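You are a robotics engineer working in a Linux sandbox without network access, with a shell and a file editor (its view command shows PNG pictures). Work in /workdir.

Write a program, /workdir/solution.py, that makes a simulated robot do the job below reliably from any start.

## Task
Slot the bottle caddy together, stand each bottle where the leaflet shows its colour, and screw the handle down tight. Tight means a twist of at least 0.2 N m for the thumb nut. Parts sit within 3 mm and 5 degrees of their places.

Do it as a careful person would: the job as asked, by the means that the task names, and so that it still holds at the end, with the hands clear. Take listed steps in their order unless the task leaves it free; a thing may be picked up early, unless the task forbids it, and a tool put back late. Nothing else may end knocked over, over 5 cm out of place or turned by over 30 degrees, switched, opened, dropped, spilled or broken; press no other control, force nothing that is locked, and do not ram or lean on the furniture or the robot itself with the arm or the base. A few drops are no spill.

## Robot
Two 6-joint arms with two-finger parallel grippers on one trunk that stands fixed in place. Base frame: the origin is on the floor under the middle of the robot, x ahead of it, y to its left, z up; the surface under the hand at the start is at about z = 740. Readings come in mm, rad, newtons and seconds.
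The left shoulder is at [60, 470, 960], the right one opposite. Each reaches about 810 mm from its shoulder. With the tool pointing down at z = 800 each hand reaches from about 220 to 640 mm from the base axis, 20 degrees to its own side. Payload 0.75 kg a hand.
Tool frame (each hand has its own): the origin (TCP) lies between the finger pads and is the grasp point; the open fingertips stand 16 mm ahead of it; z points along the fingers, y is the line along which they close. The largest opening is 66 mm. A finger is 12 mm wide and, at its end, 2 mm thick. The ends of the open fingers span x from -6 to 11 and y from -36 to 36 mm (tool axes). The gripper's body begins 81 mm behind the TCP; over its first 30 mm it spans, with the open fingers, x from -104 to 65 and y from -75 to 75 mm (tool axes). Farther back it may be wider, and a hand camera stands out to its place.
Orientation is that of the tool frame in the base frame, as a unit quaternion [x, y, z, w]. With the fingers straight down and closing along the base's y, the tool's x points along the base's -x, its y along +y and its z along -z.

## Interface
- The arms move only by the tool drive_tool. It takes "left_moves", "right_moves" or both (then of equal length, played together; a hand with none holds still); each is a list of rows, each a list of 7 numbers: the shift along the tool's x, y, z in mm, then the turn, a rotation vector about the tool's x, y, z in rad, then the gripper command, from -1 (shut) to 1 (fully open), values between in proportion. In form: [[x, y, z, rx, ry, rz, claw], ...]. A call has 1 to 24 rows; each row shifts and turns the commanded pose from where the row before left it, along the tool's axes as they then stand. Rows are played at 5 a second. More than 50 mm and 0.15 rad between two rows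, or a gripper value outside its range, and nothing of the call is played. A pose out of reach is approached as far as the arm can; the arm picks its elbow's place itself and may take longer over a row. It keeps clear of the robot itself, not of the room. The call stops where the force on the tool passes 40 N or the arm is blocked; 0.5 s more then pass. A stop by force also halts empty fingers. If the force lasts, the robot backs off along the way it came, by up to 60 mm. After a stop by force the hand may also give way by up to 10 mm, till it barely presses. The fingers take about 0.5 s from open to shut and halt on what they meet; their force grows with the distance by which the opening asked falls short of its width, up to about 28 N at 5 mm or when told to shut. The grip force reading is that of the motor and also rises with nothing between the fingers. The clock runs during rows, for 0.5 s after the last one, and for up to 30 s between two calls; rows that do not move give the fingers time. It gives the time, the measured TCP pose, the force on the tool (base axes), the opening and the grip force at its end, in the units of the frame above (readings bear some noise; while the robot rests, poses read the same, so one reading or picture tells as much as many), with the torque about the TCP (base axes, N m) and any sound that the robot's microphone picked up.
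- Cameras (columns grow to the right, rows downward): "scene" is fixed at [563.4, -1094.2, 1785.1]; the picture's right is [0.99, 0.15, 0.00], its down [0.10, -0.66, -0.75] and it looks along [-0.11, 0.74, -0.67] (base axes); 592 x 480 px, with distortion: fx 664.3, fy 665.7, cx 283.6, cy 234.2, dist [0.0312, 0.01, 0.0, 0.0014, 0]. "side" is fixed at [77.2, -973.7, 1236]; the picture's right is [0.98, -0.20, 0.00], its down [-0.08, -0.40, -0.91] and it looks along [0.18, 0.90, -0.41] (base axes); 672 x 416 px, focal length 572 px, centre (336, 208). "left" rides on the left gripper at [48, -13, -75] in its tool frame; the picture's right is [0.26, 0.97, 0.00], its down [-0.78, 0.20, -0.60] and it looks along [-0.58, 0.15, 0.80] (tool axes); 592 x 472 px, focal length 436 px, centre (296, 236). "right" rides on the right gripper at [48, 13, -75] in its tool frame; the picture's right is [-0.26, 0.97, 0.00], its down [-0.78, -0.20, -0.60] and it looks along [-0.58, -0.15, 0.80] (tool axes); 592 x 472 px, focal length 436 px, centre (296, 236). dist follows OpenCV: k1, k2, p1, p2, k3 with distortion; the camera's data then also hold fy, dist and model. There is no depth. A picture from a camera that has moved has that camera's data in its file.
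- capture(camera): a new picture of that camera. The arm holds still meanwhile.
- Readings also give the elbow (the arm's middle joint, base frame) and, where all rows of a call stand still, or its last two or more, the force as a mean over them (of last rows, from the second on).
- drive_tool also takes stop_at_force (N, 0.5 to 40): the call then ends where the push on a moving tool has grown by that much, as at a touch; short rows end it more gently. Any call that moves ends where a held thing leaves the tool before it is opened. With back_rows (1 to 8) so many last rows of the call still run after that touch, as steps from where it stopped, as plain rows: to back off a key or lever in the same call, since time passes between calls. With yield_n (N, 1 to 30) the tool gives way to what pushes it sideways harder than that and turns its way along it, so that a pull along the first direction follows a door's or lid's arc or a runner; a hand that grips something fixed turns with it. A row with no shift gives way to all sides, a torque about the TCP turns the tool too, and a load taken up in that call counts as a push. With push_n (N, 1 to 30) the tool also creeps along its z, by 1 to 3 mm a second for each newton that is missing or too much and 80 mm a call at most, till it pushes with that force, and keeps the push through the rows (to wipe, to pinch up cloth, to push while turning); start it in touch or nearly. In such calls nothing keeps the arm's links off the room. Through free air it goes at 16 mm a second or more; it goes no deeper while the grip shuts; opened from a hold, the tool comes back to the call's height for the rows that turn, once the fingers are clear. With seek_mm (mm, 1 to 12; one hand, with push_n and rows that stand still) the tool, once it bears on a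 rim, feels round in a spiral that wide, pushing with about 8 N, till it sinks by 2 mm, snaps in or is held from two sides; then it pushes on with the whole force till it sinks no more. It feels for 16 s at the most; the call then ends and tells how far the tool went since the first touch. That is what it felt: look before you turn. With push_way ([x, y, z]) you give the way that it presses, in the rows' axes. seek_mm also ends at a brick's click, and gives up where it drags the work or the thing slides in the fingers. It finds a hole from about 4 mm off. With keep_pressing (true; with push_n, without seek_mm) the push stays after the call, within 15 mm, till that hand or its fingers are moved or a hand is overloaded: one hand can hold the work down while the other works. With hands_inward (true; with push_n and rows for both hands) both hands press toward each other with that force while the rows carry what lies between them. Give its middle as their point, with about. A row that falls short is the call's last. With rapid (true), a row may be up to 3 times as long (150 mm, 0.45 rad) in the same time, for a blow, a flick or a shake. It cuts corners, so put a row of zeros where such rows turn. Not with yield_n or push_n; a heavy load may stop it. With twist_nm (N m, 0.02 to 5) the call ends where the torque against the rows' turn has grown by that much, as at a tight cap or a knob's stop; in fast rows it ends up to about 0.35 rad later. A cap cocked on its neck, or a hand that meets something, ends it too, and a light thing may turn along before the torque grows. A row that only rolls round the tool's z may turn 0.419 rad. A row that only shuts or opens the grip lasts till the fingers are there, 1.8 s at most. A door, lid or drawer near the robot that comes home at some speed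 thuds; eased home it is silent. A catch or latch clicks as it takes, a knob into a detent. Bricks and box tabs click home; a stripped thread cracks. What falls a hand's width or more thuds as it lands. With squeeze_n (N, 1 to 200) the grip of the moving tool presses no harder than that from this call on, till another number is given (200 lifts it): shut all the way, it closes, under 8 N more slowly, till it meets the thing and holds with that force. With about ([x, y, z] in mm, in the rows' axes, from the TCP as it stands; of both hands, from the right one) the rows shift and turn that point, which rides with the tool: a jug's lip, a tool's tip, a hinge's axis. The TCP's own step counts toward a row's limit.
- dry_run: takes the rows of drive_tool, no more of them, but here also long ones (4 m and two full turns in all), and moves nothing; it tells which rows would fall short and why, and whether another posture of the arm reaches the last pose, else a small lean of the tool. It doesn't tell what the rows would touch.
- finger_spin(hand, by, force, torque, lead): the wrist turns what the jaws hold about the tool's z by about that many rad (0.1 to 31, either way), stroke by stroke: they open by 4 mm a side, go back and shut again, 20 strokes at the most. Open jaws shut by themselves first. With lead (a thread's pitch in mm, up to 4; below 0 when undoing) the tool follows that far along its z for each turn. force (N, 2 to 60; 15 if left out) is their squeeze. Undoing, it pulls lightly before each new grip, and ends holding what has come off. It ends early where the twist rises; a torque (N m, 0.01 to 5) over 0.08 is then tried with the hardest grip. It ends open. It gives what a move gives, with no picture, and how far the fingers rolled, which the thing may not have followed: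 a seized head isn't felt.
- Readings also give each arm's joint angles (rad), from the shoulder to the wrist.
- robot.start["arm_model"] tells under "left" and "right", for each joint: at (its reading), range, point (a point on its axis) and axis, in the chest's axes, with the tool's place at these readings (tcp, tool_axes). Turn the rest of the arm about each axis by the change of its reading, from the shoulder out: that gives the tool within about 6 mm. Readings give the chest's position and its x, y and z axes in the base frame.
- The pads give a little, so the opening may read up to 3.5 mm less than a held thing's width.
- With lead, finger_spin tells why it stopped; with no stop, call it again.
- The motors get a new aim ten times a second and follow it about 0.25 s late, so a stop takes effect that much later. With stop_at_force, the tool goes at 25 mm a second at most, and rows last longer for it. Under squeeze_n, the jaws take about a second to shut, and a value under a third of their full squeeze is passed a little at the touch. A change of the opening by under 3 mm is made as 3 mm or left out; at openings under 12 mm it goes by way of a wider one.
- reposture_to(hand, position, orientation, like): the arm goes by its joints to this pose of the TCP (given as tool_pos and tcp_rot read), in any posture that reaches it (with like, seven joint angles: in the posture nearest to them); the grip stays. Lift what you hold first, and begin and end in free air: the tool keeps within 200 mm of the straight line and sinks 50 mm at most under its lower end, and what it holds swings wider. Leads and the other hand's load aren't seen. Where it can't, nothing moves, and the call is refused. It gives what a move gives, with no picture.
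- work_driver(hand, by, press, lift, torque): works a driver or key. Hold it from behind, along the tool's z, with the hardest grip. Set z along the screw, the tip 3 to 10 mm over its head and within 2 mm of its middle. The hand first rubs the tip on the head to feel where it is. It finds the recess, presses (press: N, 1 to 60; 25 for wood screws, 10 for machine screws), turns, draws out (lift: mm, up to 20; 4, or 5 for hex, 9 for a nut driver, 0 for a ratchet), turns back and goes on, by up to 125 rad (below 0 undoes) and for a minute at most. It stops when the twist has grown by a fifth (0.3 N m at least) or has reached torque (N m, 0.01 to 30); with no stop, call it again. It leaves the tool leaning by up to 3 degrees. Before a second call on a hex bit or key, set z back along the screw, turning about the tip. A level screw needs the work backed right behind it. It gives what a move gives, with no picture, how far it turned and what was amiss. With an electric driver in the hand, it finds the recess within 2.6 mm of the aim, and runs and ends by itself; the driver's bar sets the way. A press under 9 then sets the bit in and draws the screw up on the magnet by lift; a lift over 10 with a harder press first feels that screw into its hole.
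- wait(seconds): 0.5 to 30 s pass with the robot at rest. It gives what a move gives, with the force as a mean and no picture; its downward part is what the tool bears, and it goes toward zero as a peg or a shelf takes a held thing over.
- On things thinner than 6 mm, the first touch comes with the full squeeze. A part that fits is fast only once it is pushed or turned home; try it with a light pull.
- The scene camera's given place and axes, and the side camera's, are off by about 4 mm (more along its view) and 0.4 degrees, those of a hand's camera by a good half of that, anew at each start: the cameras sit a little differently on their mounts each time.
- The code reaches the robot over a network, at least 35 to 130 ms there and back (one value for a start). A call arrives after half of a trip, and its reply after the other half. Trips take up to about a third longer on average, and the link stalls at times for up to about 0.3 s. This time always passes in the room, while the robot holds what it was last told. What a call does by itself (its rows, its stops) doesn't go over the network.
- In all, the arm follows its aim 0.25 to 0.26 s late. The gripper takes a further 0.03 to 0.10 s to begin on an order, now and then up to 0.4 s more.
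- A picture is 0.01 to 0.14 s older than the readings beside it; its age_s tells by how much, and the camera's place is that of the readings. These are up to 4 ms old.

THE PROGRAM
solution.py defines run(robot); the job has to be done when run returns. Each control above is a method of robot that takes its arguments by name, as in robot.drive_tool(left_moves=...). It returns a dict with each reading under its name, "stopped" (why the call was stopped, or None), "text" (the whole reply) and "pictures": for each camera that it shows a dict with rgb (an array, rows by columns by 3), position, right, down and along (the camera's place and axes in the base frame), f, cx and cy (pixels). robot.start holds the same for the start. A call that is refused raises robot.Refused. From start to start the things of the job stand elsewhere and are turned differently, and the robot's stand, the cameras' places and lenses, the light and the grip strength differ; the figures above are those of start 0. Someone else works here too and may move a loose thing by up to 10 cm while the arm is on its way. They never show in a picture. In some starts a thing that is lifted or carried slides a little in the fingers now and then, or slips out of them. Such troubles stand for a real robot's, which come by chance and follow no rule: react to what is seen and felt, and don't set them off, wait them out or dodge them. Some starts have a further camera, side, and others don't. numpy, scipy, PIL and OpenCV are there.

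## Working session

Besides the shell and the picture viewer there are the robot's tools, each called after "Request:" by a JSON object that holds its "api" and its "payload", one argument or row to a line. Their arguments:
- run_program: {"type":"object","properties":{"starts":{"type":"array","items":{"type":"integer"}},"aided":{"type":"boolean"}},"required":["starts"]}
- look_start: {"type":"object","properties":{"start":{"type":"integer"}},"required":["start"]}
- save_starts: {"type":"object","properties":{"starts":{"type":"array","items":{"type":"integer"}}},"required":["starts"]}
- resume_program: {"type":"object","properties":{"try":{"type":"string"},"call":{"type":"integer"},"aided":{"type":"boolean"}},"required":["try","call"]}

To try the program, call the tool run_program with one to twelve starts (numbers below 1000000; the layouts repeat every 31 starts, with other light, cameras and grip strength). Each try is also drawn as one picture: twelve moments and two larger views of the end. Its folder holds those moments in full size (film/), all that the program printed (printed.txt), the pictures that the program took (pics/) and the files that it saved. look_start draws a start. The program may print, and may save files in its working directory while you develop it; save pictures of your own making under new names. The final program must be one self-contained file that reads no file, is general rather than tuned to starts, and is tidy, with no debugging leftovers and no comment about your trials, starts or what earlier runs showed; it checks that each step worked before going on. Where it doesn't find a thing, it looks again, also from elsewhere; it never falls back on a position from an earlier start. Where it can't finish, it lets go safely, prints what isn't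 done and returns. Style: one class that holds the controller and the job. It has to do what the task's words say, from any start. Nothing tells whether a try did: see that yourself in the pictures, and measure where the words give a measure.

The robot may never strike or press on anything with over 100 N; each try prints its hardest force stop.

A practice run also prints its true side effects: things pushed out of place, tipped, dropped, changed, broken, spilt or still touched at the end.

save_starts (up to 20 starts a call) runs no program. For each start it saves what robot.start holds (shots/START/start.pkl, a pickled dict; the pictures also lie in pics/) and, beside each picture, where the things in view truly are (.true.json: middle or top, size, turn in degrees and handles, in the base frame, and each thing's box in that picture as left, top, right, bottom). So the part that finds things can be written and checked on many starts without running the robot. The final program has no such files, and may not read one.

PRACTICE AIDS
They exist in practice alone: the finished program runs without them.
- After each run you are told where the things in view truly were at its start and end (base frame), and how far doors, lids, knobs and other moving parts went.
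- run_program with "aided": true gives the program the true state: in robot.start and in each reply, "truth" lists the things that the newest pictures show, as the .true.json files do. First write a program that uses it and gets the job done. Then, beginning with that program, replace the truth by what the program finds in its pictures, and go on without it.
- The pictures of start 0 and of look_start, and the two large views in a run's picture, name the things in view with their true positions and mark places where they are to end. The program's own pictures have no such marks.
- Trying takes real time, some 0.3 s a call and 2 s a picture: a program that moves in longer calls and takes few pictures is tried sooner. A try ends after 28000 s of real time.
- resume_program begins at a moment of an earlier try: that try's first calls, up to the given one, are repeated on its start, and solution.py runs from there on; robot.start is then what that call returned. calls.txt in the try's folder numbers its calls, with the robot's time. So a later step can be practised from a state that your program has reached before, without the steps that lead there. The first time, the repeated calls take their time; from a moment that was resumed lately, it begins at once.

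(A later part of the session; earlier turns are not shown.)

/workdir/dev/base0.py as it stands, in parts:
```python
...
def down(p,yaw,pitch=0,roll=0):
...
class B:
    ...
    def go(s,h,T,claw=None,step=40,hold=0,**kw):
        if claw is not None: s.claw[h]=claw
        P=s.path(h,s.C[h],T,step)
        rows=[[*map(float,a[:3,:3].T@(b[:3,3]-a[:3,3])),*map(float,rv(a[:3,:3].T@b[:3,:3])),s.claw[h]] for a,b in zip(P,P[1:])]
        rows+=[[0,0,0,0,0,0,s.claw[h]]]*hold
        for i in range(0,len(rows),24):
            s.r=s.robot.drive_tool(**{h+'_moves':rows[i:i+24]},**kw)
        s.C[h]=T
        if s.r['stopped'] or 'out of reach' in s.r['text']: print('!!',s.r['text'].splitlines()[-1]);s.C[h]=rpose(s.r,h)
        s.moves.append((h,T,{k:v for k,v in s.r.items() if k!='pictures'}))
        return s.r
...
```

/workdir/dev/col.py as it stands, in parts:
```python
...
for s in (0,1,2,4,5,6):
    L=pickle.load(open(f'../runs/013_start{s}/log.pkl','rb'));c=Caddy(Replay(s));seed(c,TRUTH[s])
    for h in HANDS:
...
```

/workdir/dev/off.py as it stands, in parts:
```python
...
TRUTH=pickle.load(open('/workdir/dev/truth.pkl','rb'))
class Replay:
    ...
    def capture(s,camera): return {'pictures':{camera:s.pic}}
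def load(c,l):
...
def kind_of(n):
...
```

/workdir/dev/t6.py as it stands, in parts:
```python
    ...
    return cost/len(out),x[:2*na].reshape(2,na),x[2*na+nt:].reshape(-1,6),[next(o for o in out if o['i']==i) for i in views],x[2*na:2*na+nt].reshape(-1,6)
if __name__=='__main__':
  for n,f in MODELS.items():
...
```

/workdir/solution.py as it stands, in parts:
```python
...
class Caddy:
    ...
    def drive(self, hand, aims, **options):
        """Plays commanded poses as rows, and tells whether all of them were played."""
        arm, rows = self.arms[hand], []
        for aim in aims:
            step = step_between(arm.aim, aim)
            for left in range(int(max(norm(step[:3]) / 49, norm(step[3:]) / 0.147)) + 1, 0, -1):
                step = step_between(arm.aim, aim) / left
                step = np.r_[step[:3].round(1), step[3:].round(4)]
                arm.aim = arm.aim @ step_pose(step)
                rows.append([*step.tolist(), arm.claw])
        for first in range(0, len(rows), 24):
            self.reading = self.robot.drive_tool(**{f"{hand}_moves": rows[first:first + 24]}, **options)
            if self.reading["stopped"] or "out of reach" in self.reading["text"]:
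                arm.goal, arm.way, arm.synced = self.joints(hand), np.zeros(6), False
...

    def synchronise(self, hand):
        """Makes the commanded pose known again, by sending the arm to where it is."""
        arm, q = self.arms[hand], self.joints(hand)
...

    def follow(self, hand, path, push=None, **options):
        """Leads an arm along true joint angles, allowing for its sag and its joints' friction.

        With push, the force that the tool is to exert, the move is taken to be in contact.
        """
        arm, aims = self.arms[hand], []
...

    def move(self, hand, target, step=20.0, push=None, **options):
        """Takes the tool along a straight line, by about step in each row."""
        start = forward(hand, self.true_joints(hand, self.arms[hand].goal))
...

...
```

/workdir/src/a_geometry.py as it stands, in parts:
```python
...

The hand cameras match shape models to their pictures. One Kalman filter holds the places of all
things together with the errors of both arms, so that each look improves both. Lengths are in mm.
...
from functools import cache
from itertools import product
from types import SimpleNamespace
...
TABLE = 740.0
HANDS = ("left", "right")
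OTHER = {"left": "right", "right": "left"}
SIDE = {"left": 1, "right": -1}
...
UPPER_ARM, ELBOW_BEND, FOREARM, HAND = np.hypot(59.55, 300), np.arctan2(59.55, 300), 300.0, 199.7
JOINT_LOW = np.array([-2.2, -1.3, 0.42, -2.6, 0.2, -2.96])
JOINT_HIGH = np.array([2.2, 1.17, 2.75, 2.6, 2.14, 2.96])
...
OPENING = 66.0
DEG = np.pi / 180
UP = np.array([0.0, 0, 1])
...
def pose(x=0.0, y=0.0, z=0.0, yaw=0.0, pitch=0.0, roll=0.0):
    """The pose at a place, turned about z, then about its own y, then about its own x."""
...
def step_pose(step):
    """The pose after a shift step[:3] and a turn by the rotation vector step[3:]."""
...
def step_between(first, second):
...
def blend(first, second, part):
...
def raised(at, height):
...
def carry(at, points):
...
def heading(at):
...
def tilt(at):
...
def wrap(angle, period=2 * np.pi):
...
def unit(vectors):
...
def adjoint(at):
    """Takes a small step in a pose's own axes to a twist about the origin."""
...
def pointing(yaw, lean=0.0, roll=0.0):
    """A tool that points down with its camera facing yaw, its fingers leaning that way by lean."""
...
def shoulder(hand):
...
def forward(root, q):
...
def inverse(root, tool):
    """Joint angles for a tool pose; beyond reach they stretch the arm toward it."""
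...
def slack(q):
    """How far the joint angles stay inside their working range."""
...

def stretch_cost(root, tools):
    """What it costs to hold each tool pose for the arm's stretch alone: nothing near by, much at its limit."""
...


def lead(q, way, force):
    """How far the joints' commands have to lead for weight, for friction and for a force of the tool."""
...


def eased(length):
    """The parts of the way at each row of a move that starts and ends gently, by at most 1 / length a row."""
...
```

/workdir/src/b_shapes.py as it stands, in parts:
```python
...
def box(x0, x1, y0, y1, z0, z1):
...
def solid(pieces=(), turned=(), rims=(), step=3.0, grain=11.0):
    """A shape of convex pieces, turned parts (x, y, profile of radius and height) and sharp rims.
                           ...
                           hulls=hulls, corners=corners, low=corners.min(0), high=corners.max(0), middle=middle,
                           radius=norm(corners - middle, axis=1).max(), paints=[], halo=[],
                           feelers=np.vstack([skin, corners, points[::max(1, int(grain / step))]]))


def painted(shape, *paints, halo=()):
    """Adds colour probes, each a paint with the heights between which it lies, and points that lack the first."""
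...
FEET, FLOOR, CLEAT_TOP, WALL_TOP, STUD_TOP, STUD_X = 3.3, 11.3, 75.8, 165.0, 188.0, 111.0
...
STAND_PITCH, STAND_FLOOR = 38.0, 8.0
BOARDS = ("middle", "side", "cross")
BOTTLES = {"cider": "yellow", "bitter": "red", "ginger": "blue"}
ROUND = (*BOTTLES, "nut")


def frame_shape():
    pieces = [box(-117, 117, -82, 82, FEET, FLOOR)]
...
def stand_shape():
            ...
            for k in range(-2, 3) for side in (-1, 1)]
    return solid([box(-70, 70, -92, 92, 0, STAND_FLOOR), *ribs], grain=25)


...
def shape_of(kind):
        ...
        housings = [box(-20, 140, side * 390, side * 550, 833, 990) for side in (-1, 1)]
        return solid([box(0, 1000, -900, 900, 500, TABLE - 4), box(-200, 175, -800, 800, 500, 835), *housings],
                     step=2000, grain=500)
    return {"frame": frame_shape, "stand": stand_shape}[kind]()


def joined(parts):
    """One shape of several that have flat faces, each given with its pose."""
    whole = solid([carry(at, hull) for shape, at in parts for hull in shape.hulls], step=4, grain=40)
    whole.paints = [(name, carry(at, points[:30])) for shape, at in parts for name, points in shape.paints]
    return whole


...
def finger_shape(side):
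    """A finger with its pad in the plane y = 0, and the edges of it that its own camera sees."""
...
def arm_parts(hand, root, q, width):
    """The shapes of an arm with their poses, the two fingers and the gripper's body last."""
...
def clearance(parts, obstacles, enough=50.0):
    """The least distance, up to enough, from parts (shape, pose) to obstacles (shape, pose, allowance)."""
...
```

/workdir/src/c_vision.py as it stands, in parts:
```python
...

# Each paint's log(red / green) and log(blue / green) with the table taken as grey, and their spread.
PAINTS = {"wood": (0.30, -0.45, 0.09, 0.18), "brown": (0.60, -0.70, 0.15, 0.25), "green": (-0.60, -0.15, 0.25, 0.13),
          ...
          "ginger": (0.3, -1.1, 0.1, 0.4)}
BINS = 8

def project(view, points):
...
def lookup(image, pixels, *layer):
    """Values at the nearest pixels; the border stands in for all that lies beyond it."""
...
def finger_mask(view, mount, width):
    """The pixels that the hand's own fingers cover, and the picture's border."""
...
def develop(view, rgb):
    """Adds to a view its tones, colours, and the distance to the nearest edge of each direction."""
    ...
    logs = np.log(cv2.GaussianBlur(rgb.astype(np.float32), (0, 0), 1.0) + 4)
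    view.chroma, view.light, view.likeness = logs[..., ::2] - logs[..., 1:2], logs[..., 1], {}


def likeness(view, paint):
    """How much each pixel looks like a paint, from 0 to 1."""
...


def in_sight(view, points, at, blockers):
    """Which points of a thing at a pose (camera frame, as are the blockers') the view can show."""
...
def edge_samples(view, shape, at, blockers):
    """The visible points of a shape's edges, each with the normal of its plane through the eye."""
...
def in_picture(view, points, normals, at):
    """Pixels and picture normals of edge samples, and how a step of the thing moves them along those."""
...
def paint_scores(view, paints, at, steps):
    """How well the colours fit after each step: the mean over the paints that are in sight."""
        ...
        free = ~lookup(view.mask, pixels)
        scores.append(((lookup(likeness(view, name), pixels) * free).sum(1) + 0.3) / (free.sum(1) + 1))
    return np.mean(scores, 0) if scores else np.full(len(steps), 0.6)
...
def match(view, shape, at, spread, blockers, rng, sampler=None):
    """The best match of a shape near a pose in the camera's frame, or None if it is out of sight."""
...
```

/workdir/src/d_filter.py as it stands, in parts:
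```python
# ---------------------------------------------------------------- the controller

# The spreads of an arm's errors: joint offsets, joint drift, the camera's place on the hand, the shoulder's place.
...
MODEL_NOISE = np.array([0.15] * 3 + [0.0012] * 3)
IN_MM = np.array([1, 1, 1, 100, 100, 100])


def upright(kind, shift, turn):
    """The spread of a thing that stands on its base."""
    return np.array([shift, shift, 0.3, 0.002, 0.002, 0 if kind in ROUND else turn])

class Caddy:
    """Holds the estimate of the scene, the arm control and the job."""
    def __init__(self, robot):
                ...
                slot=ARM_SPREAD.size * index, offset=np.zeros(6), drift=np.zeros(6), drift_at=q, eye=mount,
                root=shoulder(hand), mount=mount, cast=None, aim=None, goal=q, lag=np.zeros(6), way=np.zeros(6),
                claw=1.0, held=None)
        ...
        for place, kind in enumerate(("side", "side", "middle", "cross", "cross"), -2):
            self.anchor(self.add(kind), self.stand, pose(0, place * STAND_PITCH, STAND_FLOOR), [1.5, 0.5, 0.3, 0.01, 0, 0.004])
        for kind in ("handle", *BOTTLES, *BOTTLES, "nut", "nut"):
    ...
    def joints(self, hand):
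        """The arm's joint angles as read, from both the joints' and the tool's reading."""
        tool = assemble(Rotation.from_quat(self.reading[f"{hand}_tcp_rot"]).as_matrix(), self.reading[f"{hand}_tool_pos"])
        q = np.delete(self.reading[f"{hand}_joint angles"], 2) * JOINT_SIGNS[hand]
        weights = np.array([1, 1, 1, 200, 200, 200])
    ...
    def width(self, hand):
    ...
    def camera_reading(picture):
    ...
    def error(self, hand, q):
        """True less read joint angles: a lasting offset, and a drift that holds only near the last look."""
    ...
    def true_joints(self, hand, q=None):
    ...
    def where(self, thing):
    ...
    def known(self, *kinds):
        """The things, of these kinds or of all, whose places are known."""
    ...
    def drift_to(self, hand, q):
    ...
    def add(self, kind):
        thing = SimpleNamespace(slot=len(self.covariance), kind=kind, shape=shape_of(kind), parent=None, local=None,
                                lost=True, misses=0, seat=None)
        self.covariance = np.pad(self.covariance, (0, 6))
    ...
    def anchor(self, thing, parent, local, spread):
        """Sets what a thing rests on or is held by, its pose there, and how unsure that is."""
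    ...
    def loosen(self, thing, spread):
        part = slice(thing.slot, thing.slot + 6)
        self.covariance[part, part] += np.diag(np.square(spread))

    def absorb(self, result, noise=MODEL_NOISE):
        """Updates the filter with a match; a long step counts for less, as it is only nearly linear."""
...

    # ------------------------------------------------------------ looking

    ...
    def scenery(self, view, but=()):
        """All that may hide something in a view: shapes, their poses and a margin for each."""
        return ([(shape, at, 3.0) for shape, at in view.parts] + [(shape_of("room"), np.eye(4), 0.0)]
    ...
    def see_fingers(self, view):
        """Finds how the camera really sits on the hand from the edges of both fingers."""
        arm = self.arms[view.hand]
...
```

View /workdir/view/a.png

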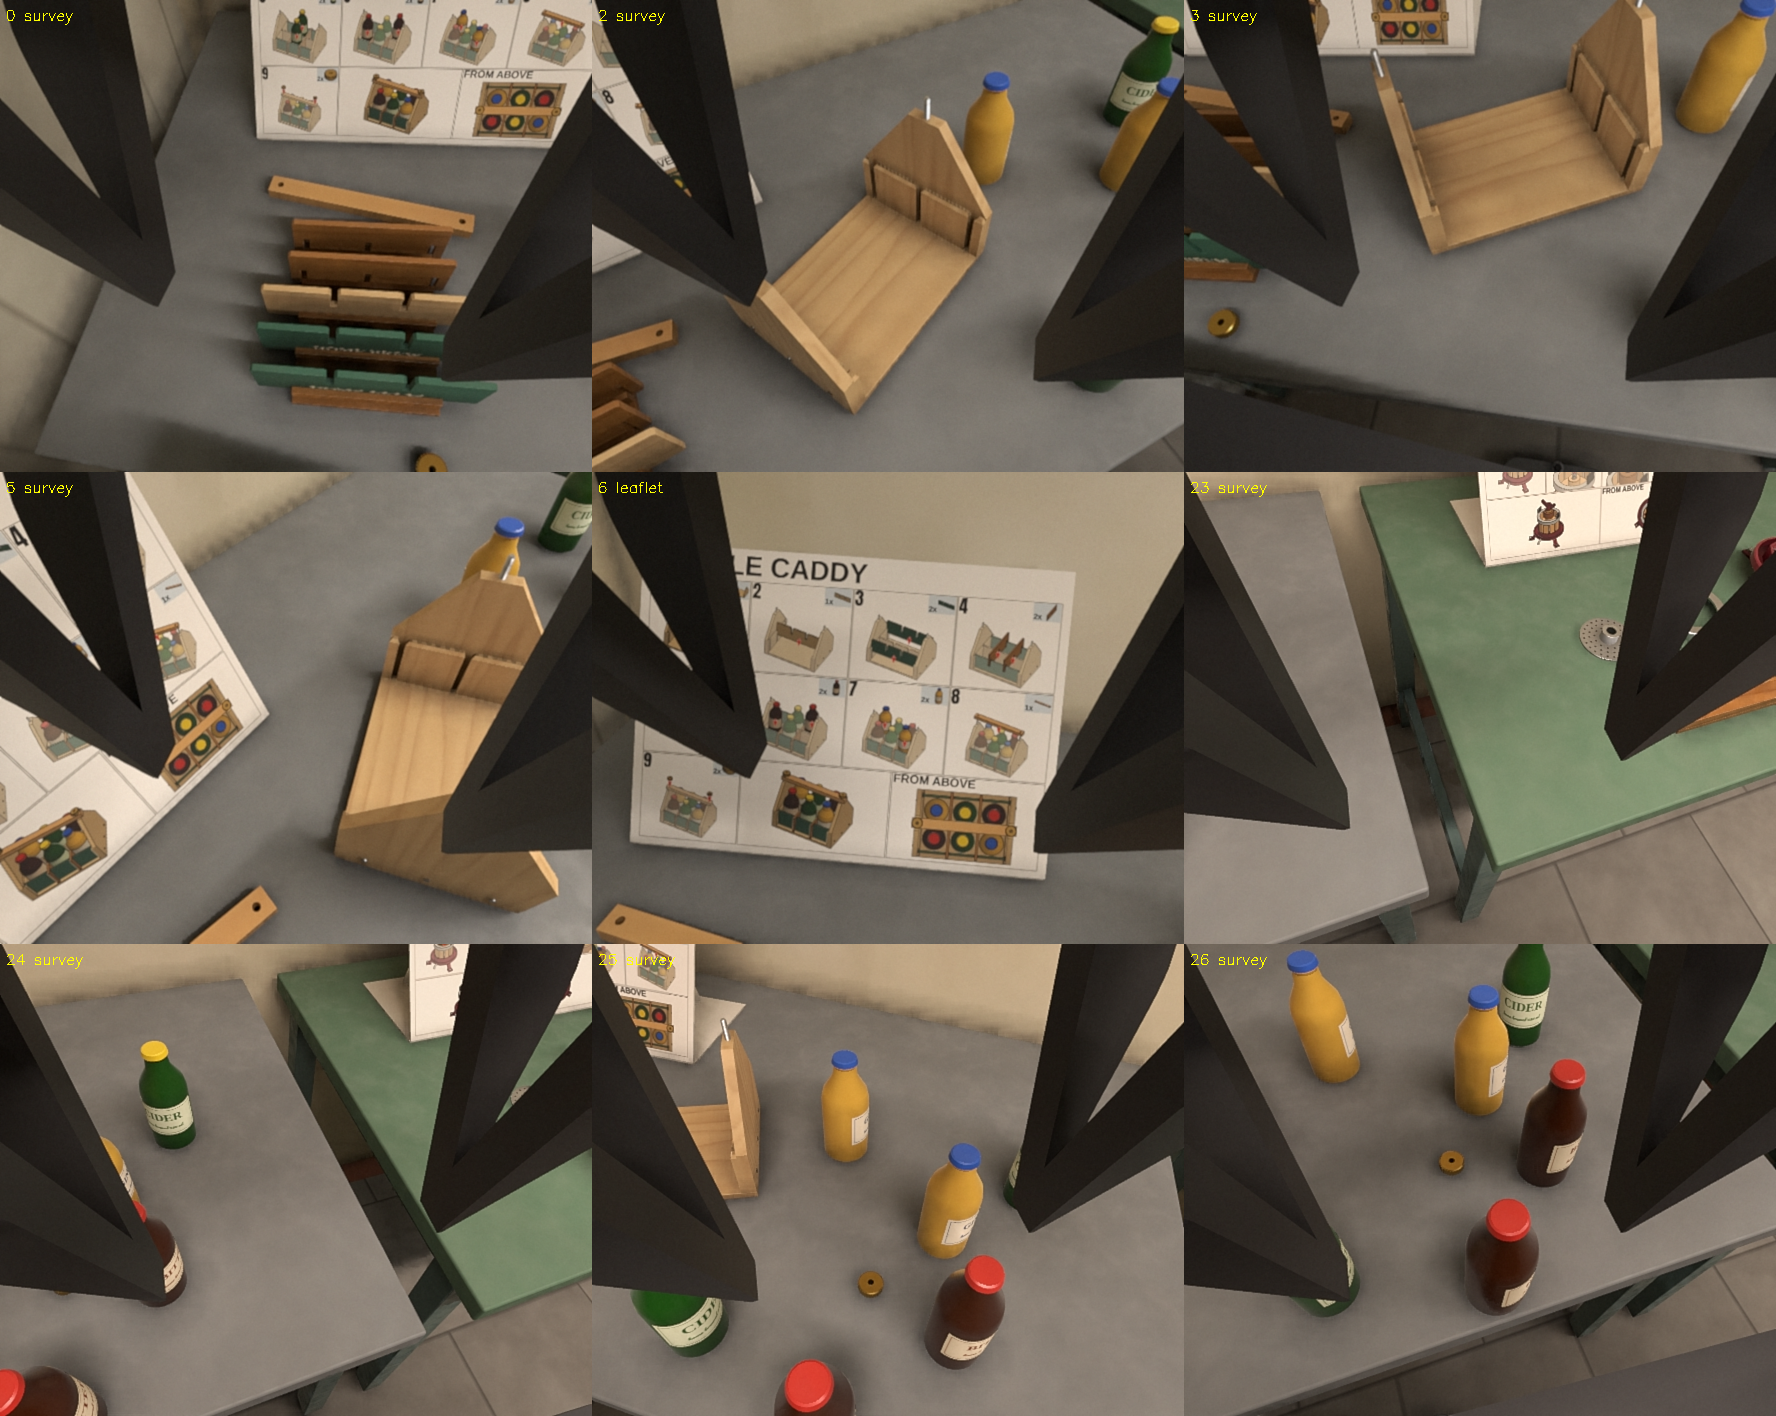

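```bash
cd /workdir && python - <<'E'
import re
def sub(f,a,b,n=1):
    s=open(f).read();assert a in s,(f,a);open(f,'w').write(s.replace(a,b,n))
A,B,C,D='src/a_geometry.py','src/b_shapes.py','src/c_vision.py','src/d_filter.py'
s=open(A).read()
i,j=s.index('def stretch_cost'),s.index('def lead(')
open(A,'w').write(s[:i]+s[j:])
sub(A,'from itertools import product','from itertools import permutations, product')
sub(B,'''        return solid([box(0, 1000, -900, 900, 500, TABLE - 4), box(-200, 175, -800, 800, 500, 835), *housings],
                     step=2000, grain=500)
''','''        return solid([box(-200, 175, -800, 800, 500, 835), *housings], step=2000, grain=500)
    if kind == "table":
        return solid([box(0, 1000, -900, 900, 500, TABLE - 4)], step=2000, grain=500)
    if kind == "berth":
        return solid([box(-117, 117, -82, 82, 0, STUD_TOP)], step=200, grain=200)
''')
sub(B,'''    return solid([box(-70, 70, -92, 92, 0, STAND_FLOOR), *ribs], grain=25)''','''    return painted(solid([box(-70, 70, -92, 92, 0, STAND_FLOOR), *ribs], grain=25), ("brown", 4, 23))''')
sub(B,'''    whole.paints = [(name, carry(at, points[:30])) for shape, at in parts for name, points in shape.paints]''','''    whole.paints = [(name, carry(at, points[:20])) for shape, at in parts for name, points in shape.paints]''')
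s=open(C).read()
i,j=s.index("# Each paint's"),s.index('BINS = 8')
s=s[:i]+'''# Each paint's hue, the spread of that, and its least and most saturation, with the table taken as grey.
PAINTS = {"wood": (-0.98, 0.07, 0.27, 0.62), "brown": (-0.91, 0.12, 0.35, 1.0), "green": (-2.5, 0.35, 0.22, 0.55),
          "brass": (-1.23, 0.08, 0.5, 1.1), "red": (-0.08, 0.12, 0.5, 1.5), "yellow": (-1.43, 0.06, 0.55, 1.5),
          "blue": (2.05, 0.18, 0.35, 1.1), "cider": (-2.18, 0.16, 0.5, 1.5), "bitter": (-0.58, 0.2, 0.28, 1.1),
          "ginger": (-1.25, 0.07, 0.6, 1.1)}
'''+s[j:]
i,j=s.index("def likeness"),s.index('def in_sight')
s=s[:i]+'''def table_cast(views):
    """The chroma that the grey table has in one camera's pictures."""
    chroma = np.vstack([view.chroma[~view.mask & (np.abs(view.light - 4.7) < 0.7)][::20] for view in views])
    cast = np.zeros(2)
    for radius in (0.3, 0.15, 0.08, 0.05, 0.04):
        cast = np.median(chroma[norm(chroma - cast, axis=1) < radius], 0)
    return cast


def tint(view, cast):
    red, blue = view.chroma[..., 0] - cast[0], view.chroma[..., 1] - cast[1]
    view.hue, view.saturation, view.likeness = np.arctan2(blue, red), np.log(np.hypot(red, blue) + 1e-3), {}


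def likeness(view, paint):
    """How much each pixel looks like a paint, from 0 to 1."""
    if paint not in view.likeness:
        hue, spread, pale, deep = PAINTS[paint]
        off = (view.saturation - view.saturation.clip(np.log(pale), np.log(deep))) / 0.2
        view.likeness[paint] = np.exp(-0.5 * (off ** 2 + ((wrap(view.hue - hue) / spread) ** 2 - 1.5).clip(0)))
    return view.likeness[paint]


'''+s[j:]
s=s.replace("view.chroma, view.light, view.likeness = logs[..., ::2] - logs[..., 1:2], logs[..., 1], {}","view.chroma, view.light = logs[..., ::2] - logs[..., 1:2], logs[..., 1]")
s=s.replace("scores.append(((lookup(likeness(view, name), pixels) * free).sum(1) + 0.3) / (free.sum(1) + 1))",
"doubt = 1 + 0.1 * len(points)\n        scores.append(((lookup(likeness(view, name), pixels) * free).sum(1) + 0.3 * doubt) / (free.sum(1) + doubt))")
s=s.rstrip('\n')+'''


def on_level(view, camera, pixels, heights):
    """Where the rays through some pixels meet given heights."""
    rays = np.c_[(pixels - view.centre) / view.focal, np.ones(len(pixels))] @ camera[:3, :3].T
    return camera[:3, 3] + rays * ((heights - camera[2, 3]) / np.minimum(rays[:, 2], -0.01))[:, None]


def unclaimed(view, camera, scenery):
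    """A view with all that is already known masked out."""
    mask = np.zeros(view.size, np.uint8)
    for shape, at, _ in scenery:
        for hull in shape.hulls:
            corners = carry(inv(camera) @ at, hull)
            if corners[:, 2].min() > 10:
                cv2.fillConvexPoly(mask, cv2.convexHull(project(view, corners).astype(np.int32)), 1)
    return SimpleNamespace(**{**vars(view), "mask": view.mask | (cv2.dilate(mask, np.ones((7, 7))) > 0)})


def guesses(view, camera, shape, rng, count=3000):
    """A few upright poses on the table at which a shape's colours fit the picture, each with a score."""
    paint, probes = shape.paints[0]
    pixels = np.argwhere((likeness(view, paint) > 0.5) & ~view.mask)[:, ::-1]
    if len(pixels) < 20:
        return []
    probes, steps = rng.choice(probes, count), np.zeros((count, 6))
    steps[:, 5] = 0 if len(shape.points) == 0 or shape.round else rng.uniform(-np.pi, np.pi, count)
    steps[:, :3] = (on_level(view, camera, rng.choice(pixels, count), TABLE + probes[:, 2])
                    - Rotation.from_rotvec(steps[:, 3:]).apply(probes))
    steps = steps[(np.abs(steps[:, :2] - [490, 0]) < [320, 680]).all(1)]
    scores = paint_scores(view, shape.paints, inv(camera), steps)
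    if len(shape.halo):
        scores -= 0.6 * paint_scores(view, [(paint, shape.halo)], inv(camera), steps)
    found = []
    while len(found) < 4 and scores.max(initial=0) > 0.35:
        best = steps[scores.argmax()]
        found.append((scores.max(), step_pose(best)))
        scores[np.hypot(norm((steps - best)[:, :2], axis=1), 120 * wrap(steps[:, 5] - best[5], np.pi)) < 40] = 0
    return found


def leaflet_dots(view, camera):
    """The leaflet's pose and the paints of the six caps in its view from above, if they show."""
    paints, centres = [], []
    for paint in BOTTLES.values():
        _, _, stats, middles = cv2.connectedComponentsWithStats((likeness(view, paint) > 0.4).astype(np.uint8))
        dots = (stats[:, 4] > 20) & (stats[:, 4] < 900) & (stats[:, 4] > 0.5 * stats[:, 2] * stats[:, 3])
        paints, centres = paints + [paint] * dots.sum(), centres + list(middles[dots])
    centres = np.reshape(centres, (-1, 2))
    for left, right in permutations(on_level(view, camera, centres, TABLE + DOTS[0, 2]), 2):
        if abs(norm(left - right) - norm(DOTS[0] - DOTS[2])) < 6 and left[1] > right[1]:
            at = pose(*(left + right) / 2, np.arctan2(right[0] - left[0], left[1] - right[1])) @ pose(*-DOTS[1])
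            pixels = project(view, carry(inv(camera) @ at, DOTS))
            gaps = norm(pixels[:, None] - centres, axis=2)
            shown = [paints[index] for index in gaps.argmin(1)]
            if gaps.min(1).max() < 0.2 * norm(pixels[0] - pixels[1]) and all(shown.count(p) == 2 for p in shown):
                return at, shown
    return None
'''
s=s.replace("0 if len(shape.points) == 0 or shape.round else","0 if shape.round else")
open(C,'w').write(s)
sub(B,"paints=[], halo=[],","paints=[], halo=[], round=not pieces,")
sub(B,'''ROUND = (*BOTTLES, "nut")
''','''ROUND = (*BOTTLES, "nut")
# The caps in the leaflet's view from above, row by row, in the frame of the sheet's lower edge.
DOTS = np.array([(0.5 * up, y, 1 + 0.866 * up) for up in (61, 32) for y in (-99, -128, -157)])
''')
s=open(D).read()
i=s.index("    # ------------------------------------------------------------ looking")
s=s[:i].rstrip('\n')+'\n'
s=s.replace('''    return np.array([shift, shift, 0.3, 0.002, 0.002, 0 if kind in ROUND else turn])''','''    return np.diag(np.square([shift, shift, 0.3, 0.002, 0.002, 0 if kind in ROUND else turn]))''')
s=s.replace('''    """The spread of a thing that stands on its base."""''','''    """The covariance of a thing that stands on its base."""''')
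s=s.replace('''            self.anchor(self.add(kind), self.stand, pose(0, place * STAND_PITCH, STAND_FLOOR), [1.5, 0.5, 0.3, 0.01, 0, 0.004])''','''            self.anchor(self.add(kind), self.stand, pose(0, place * STAND_PITCH, STAND_FLOOR), SLOTTED)''')
s=s.replace('''IN_MM = np.array([1, 1, 1, 100, 100, 100])
''','''IN_MM = np.array([1, 1, 1, 100, 100, 100])
SLOTTED = np.diag(np.square([1.5, 0.6, 0.8, 0.012, 0.006, 0.005]))
GRIPPED = np.diag(np.square([2.0, 0.25, 2.0, 0.008, 0.04, 0.008]))
''')
s=s.replace("self.covariance[part, part] += np.diag(np.square(spread))","self.covariance[part, part] += spread")
s=s.replace("cast=None, aim=None, goal=q,","cast=None, aim=None, synced=False, goal=q,")
s=s.replace("lost=True, misses=0, seat=None)","lost=True, misses=0, seat=None, home=None)")
open(D,'w').write(s)
E
cat > src/e_looking.py <<'E'

    # ------------------------------------------------------------ looking

    def blank_view(self, hand, q):
        picture = self.robot.start["pictures"][hand]
        view = SimpleNamespace(hand=hand, q=q, size=picture["rgb"].shape[:2], focal=picture["f"],
                               centre=np.array([picture["cx"], picture["cy"]]) - 0.5, width=self.width(hand))
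        view.mask = finger_mask(view, self.arms[hand].eye, view.width)
        view.parts = self.parts(OTHER[hand])
        return view

    def snap(self, hand):
        arm = self.arms[hand]
        picture = self.robot.capture(camera=hand)["pictures"][hand]
        view = self.blank_view(hand, inverse(shoulder(hand), self.camera_reading(picture) @ inv(arm.mount)))
        develop(view, picture["rgb"])
        tint(view, arm.cast)
        return view

    def camera(self, view):
        return self.tool(view.hand, view.q) @ self.arms[view.hand].eye

    def scenery(self, view, but=()):
        """All that may hide something in a view: shapes, their poses and a margin for each."""
        return ([(shape, at, 3.0) for shape, at in view.parts] + [(shape_of("room"), np.eye(4), 0.0)]
                + [(thing.shape, self.where(thing), 0.0) for thing in self.known() if thing not in but])

    def compare(self, view, thing, extra=0.0, shape=None):
        """Matches a thing where the filter expects it, give or take extra, and leaves its estimate as it is."""
        self.drift_to(view.hand, view.q)
        if thing.parent == OTHER[view.hand]:
            self.drift_to(thing.parent, self.joints(thing.parent))
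        at, sway, camera = self.where(thing), self.sway(thing), self.sway(view.hand, view.q)
        if thing.parent == view.hand:
            at, sway = self.tool(view.hand, view.q) @ thing.local, camera.copy()
            sway[:, thing.slot:thing.slot + 6] = adjoint(at)
        slot, back = self.arms[view.hand].slot, inv(self.camera(view))
        camera[:, slot + 12:slot + 18] = adjoint(self.camera(view))
        gain = inv(adjoint(at)) @ (sway - camera)
        but = [other for other in self.things if other is thing or (shape and other.parent is thing)]
        blockers = [(other, back @ place, margin) for other, place, margin in self.scenery(view, but)]
        result = match(view, shape or thing.shape, back @ at, gain @ self.covariance @ gain.T + extra, blockers, self.rng)
        if result:
            result.gain, result.extra = gain, extra
        return result

    def see_fingers(self, view):
        """Finds how the camera really sits on the hand from the edges of both fingers."""
        arm = self.arms[view.hand]
        points = np.vstack([finger_shape(side).marks + [0, side * view.width / 2, 0] for side in (-1, 1)])
        ways = np.vstack([finger_shape(side).mark_ways for side in (-1, 1)])

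        def sampler(at):
            inside = (np.abs(project(view, carry(at, points)) - view.centre) < view.centre - 6).all(1)
            return points[inside], unit(np.cross(ways, points - inv(at)[:3, 3]))[inside]
        gain = np.zeros((6, len(self.covariance)))
        gain[:, arm.slot + 12:arm.slot + 18] = -adjoint(arm.eye)
        result = match(view, finger_shape(1), inv(arm.eye), gain @ self.covariance @ gain.T, [], self.rng, sampler)
        if result and result.fit > 0.55:
            result.gain = gain
            self.absorb(result, np.array([0.6, 0.2, 0.4, 0.003, 0.003, 0.003]))
            view.mask = finger_mask(view, arm.eye, view.width)

    def play(self, thing):
        """The covariance by which a thing may shift unseen."""
        if thing.parent in HANDS:
            gain = adjoint(inv(thing.local))
            return gain @ GRIPPED @ gain.T
        return SLOTTED if thing.parent and thing.kind not in ROUND else upright(thing.kind, 3, 0.03)

    def study(self, view, thing):
        """Updates the filter with a thing's match in a view, and tells whether it was seen."""
        best, least = self.compare(view, thing), 0.42
        if best is None:
            return False
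        for scale in (1, 3):
            if best.count > 40 and best.fit < (0.75 if thing.parent in HANDS else 0.55):
                wider = self.compare(view, thing, scale ** 2 * self.play(thing))
                if wider and wider.count > 40 and wider.merit > best.merit + 0.04 + 0.02 * scale:
                    best, least = wider, 0.46 + 0.02 * scale
        if best.fit < least or best.colour < 0.3:
            thing.misses += best.count > 40
            return False
        self.loosen(thing, best.extra)
        thing.misses = 0
        for _ in range(4):
            self.absorb(best)
            best = norm(best.step * IN_MM) > 2.5 and self.compare(view, thing)
            if not best or best.fit < 0.42:
                break
        return True

    def look(self, hand):
        """Takes a picture, learns from all that it shows, and gives the things that were seen."""
        view = self.snap(hand)
        things = sorted(self.known(*HANDLING, "stand"), key=lambda thing: (thing.parent != hand, -thing.shape.radius))
        view.seen = [thing for thing in things if self.study(view, thing)]
        return view

    def find(self, thing, views):
        """Searches some views for a thing that stands anywhere on the table."""
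        riders = [(other.shape, other.local) for other in self.things if other.parent is thing is self.stand]
        shape = joined([*riders, (thing.shape, np.eye(4))]) if riders else None
        thing.lost, options, matches = True, [], []
        for view in views:
            camera = self.camera(view)
            rest = unclaimed(view, camera, self.scenery(view))
            options += [(score, view, at) for score, at in guesses(rest, camera, shape or thing.shape, self.rng)]
        spread, others = upright(thing.kind, min(20, 0.2 * thing.shape.radius), 0.15), self.obstacles()
        for _, view, at in sorted(options, key=lambda option: -option[0])[:12]:
            self.anchor(thing, None, at, spread)
            result = self.compare(view, thing, shape=shape)
            if (result and result.fit > 0.45 and result.colour > 0.45 and result.count > 0.25 * len(thing.shape.points)
                    and clearance([(thing.shape, at @ step_pose(result.step))], others, 0) > -6):
                matches.append((result.merit + 0.05 * np.log(result.count), result, view, at))
        for _, result, first, at in sorted(matches, key=lambda found: -found[0])[:3]:
            self.anchor(thing, None, at, spread)
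            self.absorb(result)
            if sum(self.vote(view, thing, shape) for view in (first, *views)) > 0:
                return True
        thing.lost = True
        return False

    def vote(self, view, thing, shape):
        """1 if a view shows a newly found thing, which it then places better; -1 if it should and doesn't."""
        result = self.compare(view, thing, shape=shape)
        if not result or result.count < max(40, 0.15 * len(thing.shape.points)):
            return 0
        if result.fit < 0.42 or result.colour < 0.3:
            return -1
        self.absorb(result)
        return 1

    def read_leaflet(self, views):
        for view in views:
            found = self.leaflet.lost and leaflet_dots(view, self.camera(view))
            if found:
                self.anchor(self.leaflet, None, found[0], 0)
                self.cells = found[1]

    def interpret(self, views):
        """Checks what is known against the views of a survey, and searches them for what is not."""
        for kind in ("frame", "leaflet", "stand", *BOARDS, *reversed(BOTTLES), "handle", "nut"):
            if kind == "leaflet":
                self.read_leaflet(views)
                continue
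            for thing in self.known(kind):
                thing.misses = 0
                if not any([self.study(view, thing) for view in views]) and thing.misses and thing.parent is None:
                    thing.lost = True
            for thing in self.things:
                if thing.kind == kind and thing.lost and kind not in BOARDS:
                    self.find(thing, views)

    def survey(self):
        """Looks over the whole table with both hands, and again from other places while something is missing."""
        views = []
        for outlooks in OUTLOOKS:
            for hand in HANDS:
                self.rest(OTHER[hand])
                for x, y, z, yaw, lean in outlooks:
                    self.travel(hand, pose(x, SIDE[hand] * y, z) @ pointing(SIDE[hand] * yaw * DEG, lean * DEG))
                    views.append(self.snap(hand))
                if self.table is None:
                    self.calibrate(hand, [view for view in views if view.hand == hand])
            self.interpret(views)
            if len(self.known()) == len(self.things):
                self.table = self.table if self.table is not None else self.table_outline(views)
                return
        raise RuntimeError("can't find: " + ", ".join(thing.kind for thing in self.things if thing.lost))

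    def calibrate(self, hand, views):
        arm = self.arms[hand]
        arm.cast = table_cast(views).astype(np.float32)
        for view in views:
            tint(view, arm.cast)
            self.see_fingers(view)

    def table_outline(self, views):
        """The half planes of the area that is surely table."""
        feet = [carry(self.where(thing), thing.shape.corners[thing.shape.corners[:, 2] < 12]) for thing in self.known()]
        return ConvexHull(np.vstack(feet)[:, :2]).equations
E
python - <<'E'
def sub(f,a,b,n=1):
    s=open(f).read();assert a in s,(f,a);open(f,'w').write(s.replace(a,b,n))
D='/workdir/src/d_filter.py'
sub(D,"cast=None, aim=None","cast=np.zeros(2, np.float32), aim=None")
sub(D,'''# ---------------------------------------------------------------- the controller
''','''# ---------------------------------------------------------------- grips and reach

def handling(width, opening, pinch, depth, shifts, leans, lift, entry, stops):
    """How a kind of thing is handled.

    The pads meet it at the height pinch, depth ahead of the TCP. It leaves its place by lift, comes to
    its seat from entry above that, and is looked at from each of the stops on the way down.
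    """
    return SimpleNamespace(**locals())


HANDLING = {
    "middle": handling(6, 22, 45, 5, (0, -15, 15), (10, 20, 30), 75, 190, (162, 143, 73, 53, 0)),
    "side": handling(6, 22, 45, 5, (0, -15, 15), (10, 20, 30, 40), 75, 120, (96, 76, 53, 0)),
    "cross": handling(6, 22, 45, 5, (-42, -34, -26, 26, 34, 42), (15, 23, 30, 38), 75, 85, (70, 50, 20, 0)),
    **{kind: handling(29, 48, 141, 0, (0,), (15, 25, 35, 45), 30, 155, (72, 52, 0)) for kind in BOTTLES},
    "handle": handling(24, 44, 7.5, 11, (0, -25, 25, -50, 50), (10, 20, 30, 40), 30, 45, (31, 14, 0)),
    "nut": handling(26, 48, 9.5, 9.5, (0,), (15, 30, 45), 30, 25, (15,)),
    "frame": handling(12, 44, 125, 0, (0,), (10, 20, 30, 40), 0, 0, ()),
}
BACKED = pose(z=-55)


@cache
def grips(kind):
    """Tool poses in a thing's frame with their costs, and the turns that leave the thing as it is."""
    how, tools, costs = HANDLING[kind], [], []
    for shift, lean in product(how.shifts, np.r_[0, how.leans, np.negative(how.leans)] * DEG):
        tool = pose(shift, 0, how.pinch) @ pointing(0, lean) @ pose(-4.5 * abs(np.sin(lean)), 0, -how.depth)
        tools.append(raised(tool, max(0, 2.5 - carry(tool, finger_shape(1).corners)[:, 2].min())))
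        costs.append((lean / (22 * DEG)) ** 2 + (shift / 40) ** 2)
    turns = np.array([pose(yaw=yaw * DEG) for yaw in range(0, 360, 15 if kind in ROUND else 180)])
    return SimpleNamespace(tools=np.array(tools), costs=np.array(costs), turns=turns)


def strain(root, wrists, rise):
    """What the stretch of an arm costs with its wrist at some places and higher by rise."""
    stretch = np.stack([norm(wrists + height * UP - root[:3, 3], axis=-1) for height in (0, rise)])
    return (((stretch - 540).clip(0) / 30) ** 2 + 3 * (stretch - 594).clip(0)).sum(0)


def efforts(root, kind, places, rise):
    """The strain of holding a thing at each of some poses, with each of its grips and in each of its turns."""
    wrists = grips(kind).turns @ grips(kind).tools[:, None] @ [0, 0, -HAND, 1]
    return strain(root, np.einsum("nij,gtj->ngti", np.reshape(places, (-1, 4, 4))[:, :3], wrists, optimize=True), rise)


def awkwardness(q):
    """What a posture costs for being near the joints' limits."""
    room = np.minimum(q - JOINT_LOW, JOINT_HIGH - q)
    return np.inf if room.min() < 0.01 else (((0.35 - np.delete(room, 2)).clip(0) / 0.15) ** 2).sum() + 0.05 * q[3:] @ q[3:]


def level_poses(places, ways):
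    """Poses on the table for places and headings given as complex numbers."""
    poses = np.tile(pose(z=TABLE), (len(places), 1, 1))
    poses[:, :2, 3], poses[:, :2, 0] = np.c_[places.real, places.imag], np.c_[ways.real, ways.imag]
    poses[:, :2, 1] = np.c_[-ways.imag, ways.real]
    return poses


def dragged(frames, ends, pulls, steps=12):
    """The poses through which frames slide when their end walls are pulled along; the far feet trail."""
    ways = ends * (frames[:, 0, 0] + 1j * frames[:, 1, 0])
    walls, path = frames[:, 0, 3] + 1j * frames[:, 1, 3] + STUD_X * ways, [frames]
    for _ in range(steps):
        walls, ways = walls + pulls / steps, 240 * ways + pulls / steps
        ways /= np.abs(ways)
        path.append(level_poses(walls - STUD_X * ways, ends * ways))
    return np.stack(path, 1)


def wall(end):
    return pose(end * STUD_X, yaw=np.pi / 2)


# ---------------------------------------------------------------- the controller

# Where the left hand looks from (x, y, z, heading and lean in degrees), in rounds; the right one mirrors it.
OUTLOOKS = (((230, 500, 1110, 0, -5), (230, 330, 1120, 0, -5), (270, 200, 1100, -35, 0), (200, 120, 1060, 0, -10),
             (430, 230, 1060, -150, -5), (450, 380, 1080, -55, 0), (420, 380, 1060, 0, 20)),
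            ((400, 520, 1080, -25, 15), (380, 250, 1080, 10, 15), (350, 150, 1060, -20, 15), (330, 130, 1060, -70, -5),
             (480, 300, 1070, 170, -15), (520, 480, 1070, -120, -10), (330, 450, 1080, -90, -10)))
''')
E
cat > src/f_motion.py <<'E'

    # ------------------------------------------------------------ moving

    def drive(self, hand, aims, **options):
        """Plays commanded poses as rows, and tells whether all of them were played."""
        arm, rows = self.arms[hand], []
        for aim in aims:
            step = step_between(arm.aim, aim)
            for left in range(int(max(norm(step[:3]) / 49, norm(step[3:]) / 0.147)) + 1, 0, -1):
                step = step_between(arm.aim, aim) / left
                step = np.r_[step[:3].round(1), step[3:].round(4)]
                arm.aim = arm.aim @ step_pose(step)
                rows.append([*step.tolist(), arm.claw])
        for first in range(0, len(rows), 24):
            self.reading = self.robot.drive_tool(**{f"{hand}_moves": rows[first:first + 24]}, **options)
            if self.reading["stopped"] or "out of reach" in self.reading["text"]:
                self.take_over(hand)
                return False
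        return True

    def take_over(self, hand):
        """Goes on from where the arm is, after a call that left its commanded pose in doubt."""
        arm = self.arms[hand]
        arm.goal, arm.way, arm.synced = self.joints(hand), np.zeros(6), False
        arm.aim = forward(shoulder(hand), arm.goal)

    def synchronise(self, hand):
        """Makes the commanded pose known again, by sending the arm to where it is."""
        arm, q = self.arms[hand], self.joints(hand)
        aim = forward(shoulder(hand), q - arm.lag + lead(q, 0, np.zeros(3)))
        self.reading = self.robot.reposture_to(
            hand=hand, position=aim[:3, 3].tolist(), orientation=Rotation.from_matrix(aim[:3, :3]).as_quat().tolist(),
            like=list(self.reading[f"{hand}_joint angles"]))
        arm.aim, arm.goal, arm.way, arm.synced = aim, q, np.zeros(6), True

    def follow(self, hand, path, push=None, **options):
        """Leads an arm along true joint angles, allowing for its sag and its joints' friction.

        With push, the force that the tool is to exert, the move is taken to be in contact.
        """
        arm, aims = self.arms[hand], []
        for q in path:
            q = q - self.error(hand, q)
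            arm.way, arm.goal = np.clip(arm.way + (q - arm.goal) / 0.003, -1, 1), q
            aims.append(forward(shoulder(hand), q - arm.lag + lead(q, arm.way, np.zeros(3) if push is None else push)))
        done = self.drive(hand, aims + aims[-1:], **options)
        if done and push is None:
            arm.lag = np.clip(arm.lag + 0.5 * (self.joints(hand) - arm.goal), -0.04, 0.04)
        return done

    def move(self, hand, target, step=15.0, push=None, **options):
        """Takes the tool along a straight line, by about step in each row."""
        arm = self.arms[hand]
        start = self.tool(hand, arm.goal)
        change = step_between(start, target)
        parts = eased(max(norm(change[:3]), 300 * norm(change[3:])) / step)
        return self.follow(hand, [inverse(arm.root, blend(start, target, part)) for part in parts], push, **options)

    def set_claw(self, hand, width):
        arm, claw = self.arms[hand], 2 * width / OPENING - 1
        if arm.claw != claw:
            arm.claw = claw
            self.drive(hand, [arm.aim] * 2)

    def obstacles(self, but=()):
        return [(shape_of("room"), np.eye(4), 0)] + [(thing.shape, self.where(thing), 0) for thing in self.known()
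                                                     if thing.parent not in HANDS and thing not in but]

    def room(self, hand, q, obstacles, enough):
        """The clearance of an arm and its load at true joint angles, up to enough."""
        arm = self.arms[hand]
        parts = arm_parts(hand, arm.root, q, self.width(hand))[1:]
        if arm.held:
            parts.append((arm.held.shape, parts[-1][1] @ arm.held.local))
        return clearance(parts, obstacles, enough)

    def waypoints(self, hand, start, goal):
        """Postures above the direct way and nearer to the shoulder, through which a route may lead."""
        arm, nodes = self.arms[hand], []
        for part in (0, 0.5, 1):
            tool = forward(arm.root, start + part * (goal - start))
            if arm.held and arm.held.kind in BOTTLES:
                tool[:3, :3] = (pose(yaw=heading(tool @ arm.held.local)) @ inv(arm.held.local))[:3, :3]
            inward = unit((arm.root - tool)[:2, 3])
            for rise, back in product((0, 45, 100, 170, 260), (0, 40, 100, 190)):
                nodes.append(inverse(arm.root, pose(*back * inward, rise) @ tool))
        return [q for q in nodes if slack(q) > 0.03]

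    def route(self, hand, goal):
        """Postures between which straight moves of the joints lead to the goal, clear of all things."""
        arm = self.arms[hand]
        start = self.true_joints(hand, arm.goal)
        obstacles = [(shape_of("table"), np.eye(4), 0), *self.obstacles(),
                     *((shape, at, 18) for shape, at in self.parts(OTHER[hand]))]
        ends = [(forward(arm.root, q)[:3, 3], self.room(hand, q, obstacles, 30)) for q in (start, goal)]
        bottle = arm.held and arm.held.kind in BOTTLES
        slant = bottle and max(tilt(forward(arm.root, q) @ arm.held.local) for q in (start, goal)) + 8 * DEG

        def clear(q):
            tool = forward(arm.root, q)
            if bottle and tilt(tool @ arm.held.local) > slant:
                return False
            need = min(22, *(gap - 3 + 0.1 * norm(tool[:3, 3] - place) for place, gap in ends))
            return self.room(hand, q, obstacles, need) >= need

        def passable(first, second):
            count = int(self.span(hand, first, second) / 14) + 2
            return all(clear(first + (second - first) * k / count) for k in self.rng.permutation(count - 1) + 1)
        if ends[1][1] < 0 or slack(goal) < -0.05:
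            return None
        if passable(start, goal):
            return [start, goal]
        nodes = [start, goal, *filter(clear, self.waypoints(hand, start, goal))]
        costs = np.array([[norm((first - second) * [5, 5, 4, 2, 2, 1]) + 1 for first in nodes] for second in nodes])
        checked = set()
        while len(checked) < 400:
            before, path = dijkstra(costs, indices=1, return_predecessors=True)[1], [0]
            while path[-1] not in (1, -9999):
                path.append(before[path[-1]])
            if path[-1] != 1:
                break
            for edge in set(zip(path, path[1:])) - checked:
                checked.add(edge)
                if not passable(nodes[edge[0]], nodes[edge[1]]):
                    costs[edge] = costs[edge[::-1]] = np.inf
                    break
            else:
                return [nodes[index] for index in path]
        return None

    def span(self, hand, first, second):
        """About how far the hand goes between two postures, its turn included."""
        tools = [forward(self.arms[hand].root, first + part * (second - first)) for part in (0, 0.5, 1)]
        steps = [step_between(*pair) for pair in zip(tools, tools[1:])]
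        return sum(max(norm(step[:3]), 300 * norm(step[3:])) for step in steps)

    def travel(self, hand, target):
        """Takes the tool to a pose through free air."""
        arm = self.arms[hand]
        if not arm.synced:
            self.synchronise(hand)
        path = self.route(hand, inverse(arm.root, target))
        if path is None:
            raise RuntimeError(f"the {hand} arm finds no clear way")
        for first, second in zip(path, path[1:]):
            parts = eased(self.span(hand, first, second) / (28 if arm.held else 42))
            if not self.follow(hand, [first + part * (second - first) for part in parts]):
                raise RuntimeError(f"the {hand} arm was stopped on its way")

    def rest(self, hand):
        target = pose(250, 450 * SIDE[hand], 1100) @ pointing(0)
        if norm(step_between(self.tool(hand), target) * IN_MM) > 40:
            self.travel(hand, target)

    def vantages(self, hand, sights, beside=(), distances=(240, 320, 400)):
        """Tool poses from which a camera learns most about things at given poses, the best first."""
        arm, view, options = self.arms[hand], self.blank_view(hand, None), []
        view.parts += beside
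        obstacles = [(shape_of("table"), np.eye(4), 20), *self.obstacles(), *((shape, at, 18) for shape, at in view.parts)]
        sights = [(thing.shape, at, self.scenery(view, [thing])) for thing, at in sights]
        target = carry(sights[0][1], sights[0][0].middle)
        for yaw, lean, away in product(range(0, 360, 15), (-20, 0, 20, 40), distances):
            tool = pointing(yaw * DEG, lean * DEG)
            eye = tool @ arm.eye
            tool[:3, 3] = target - away * (eye[:3, 2] - 0.15 * eye[:3, 1]) - eye[:3, 3]
            q, back = inverse(arm.root, tool), inv(tool @ arm.eye)
            if slack(q) > 0.15 and self.room(hand, q, obstacles, 30) >= 30:
                doubt = 0.1 * awkwardness(q)
                for shape, at, scenery in sights:
                    blockers = [(other, back @ place, margin) for other, place, margin in scenery]
                    gain = in_picture(view, *edge_samples(view, shape, back @ at, blockers), back @ at)[2] / IN_MM
                    doubt += np.trace(inv(0.03 * gain.T @ gain + np.eye(6) / 9))
                options.append((doubt, tool))
        return [tool for _, tool in sorted(options, key=lambda option: option[0])]

    def face(self, hand, sights, **options):
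        """Takes a free hand to where it sees some things well, and tells whether there is such a place."""
        self.set_claw(hand, OPENING)
        for tool in self.vantages(hand, sights, **options)[:4]:
            if self.route(hand, inverse(self.arms[hand].root, tool)):
                self.travel(hand, tool)
                return True
        return False
E
cat > dev/s1.py <<'E'
from off import *
def report(c,s):
    out=[]
    for t in TRUTH[s]:
        k=kind_of(t['name'])
        if not k or t['centre'][1]<-600: continue
        e=[(c.where(x)[:2,3]-t['centre'][:2],wrap(heading(c.where(x))-t['yaw']*DEG,np.pi)/DEG) for x in c.known(k)]
        if not e: out.append(k+' LOST');continue
        d,a=min(e,key=lambda e:norm(e[0]));out.append(f"{k[:3]} {norm(d):.0f}"+('' if k in ROUND else f'/{a:.0f}'))
    return ' '.join(out)
if __name__=='__main__':
  for s in eval(sys.argv[1]):
    L=pickle.load(open(f'../runs/013_start{s}/log.pkl','rb'));c=Caddy(Replay(s));t0=time.time()
    V=[load(c,l) for l in L if l['tag']!='calib']
    for h in HANDS: c.calibrate(h,[v for v in V if v.hand==h])
    c.interpret(V)
    print(s,round(time.time()-t0),report(c,s),c.cells,None if c.leaflet.lost else (c.leaflet.local[:3,3],heading(c.leaflet.local)/DEG))
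E
cd dev && (python s1.py "[0,1,2]" & python s1.py "[4,5,6]"; wait)
```

```text
0 18 fra 3/0 sid 4/-0 sid 4/-0 mid 4/-0 cro 5/-0 cro 5/-0 bit 2 bit 2 cid 1 cid 2 gin 3 gin 1 han 5/1 nut 3 nut 3 sta 4/-0 ['blue', 'yellow', 'red', 'red', 'yellow', 'blue'] (array([707.67, 308.92, 740.  ]), 0.2645477937860931)
1 21 fra 2/0 sid 2/1 sid 2/1 mid 2/1 cro 2/1 cro 2/1 bit 4 bit 8 cid 4 cid 4 gin 4 gin 2 han 4/1 nut 4 nut 5 sta 2/1 ['blue', 'yellow', 'red', 'red', 'yellow', 'blue'] (array([675.42, 446.96, 740.  ]), 1.932259559085326)
2 18 fra 2/1 sid 3/1 sid 3/1 mid 3/0 cro 3/0 cro 3/1 bit 2 bit 2 cid 3 cid 400 gin 1 gin 2 han 4/0 nut 3 nut 1 sta 3/1 ['blue', 'yellow', 'red', 'red', 'yellow', 'blue'] (array([614.94, 468.75, 740.  ]), 9.304468418973066)
4 20 fra 3/-0 sid 4/-0 sid 4/-0 mid 4/-1 cro 4/-1 cro 4/-1 bit 4 bit 4 cid 6 cid 6 gin 5 gin 3 han 5/-0 nut 1 nut 3 sta 4/-1 ['blue', 'yellow', 'red', 'red', 'yellow', 'blue'] (array([614.46, 382.27, 740.  ]), 14.369947949141027)
5 19 fra 7/0 sid 9/-0 sid 9/-0 mid 9/-0 cro 9/-0 cro 9/-0 bit 6 bit 5 cid 5 cid 5 gin 7 gin 5 han 10/0 nut 7 nut 7 sta 9/-0 ['blue', 'yellow', 'red', 'red', 'yellow', 'blue'] (array([696.49,  73.81, 740.  ]), -8.597129195419011)
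6 19 fra 1/0 sid 2/1 sid 2/1 mid 2/1 cro 1/0 cro 2/0 bit 1 bit 4 cid 2 cid 2 gin 1 gin 2 han 1/0 nut 2 nut 1 sta 2/1 ['blue', 'yellow', 'red', 'red', 'yellow', 'blue'] (array([731.66, 267.4 , 740.  ]), 9.752652104256056)
```

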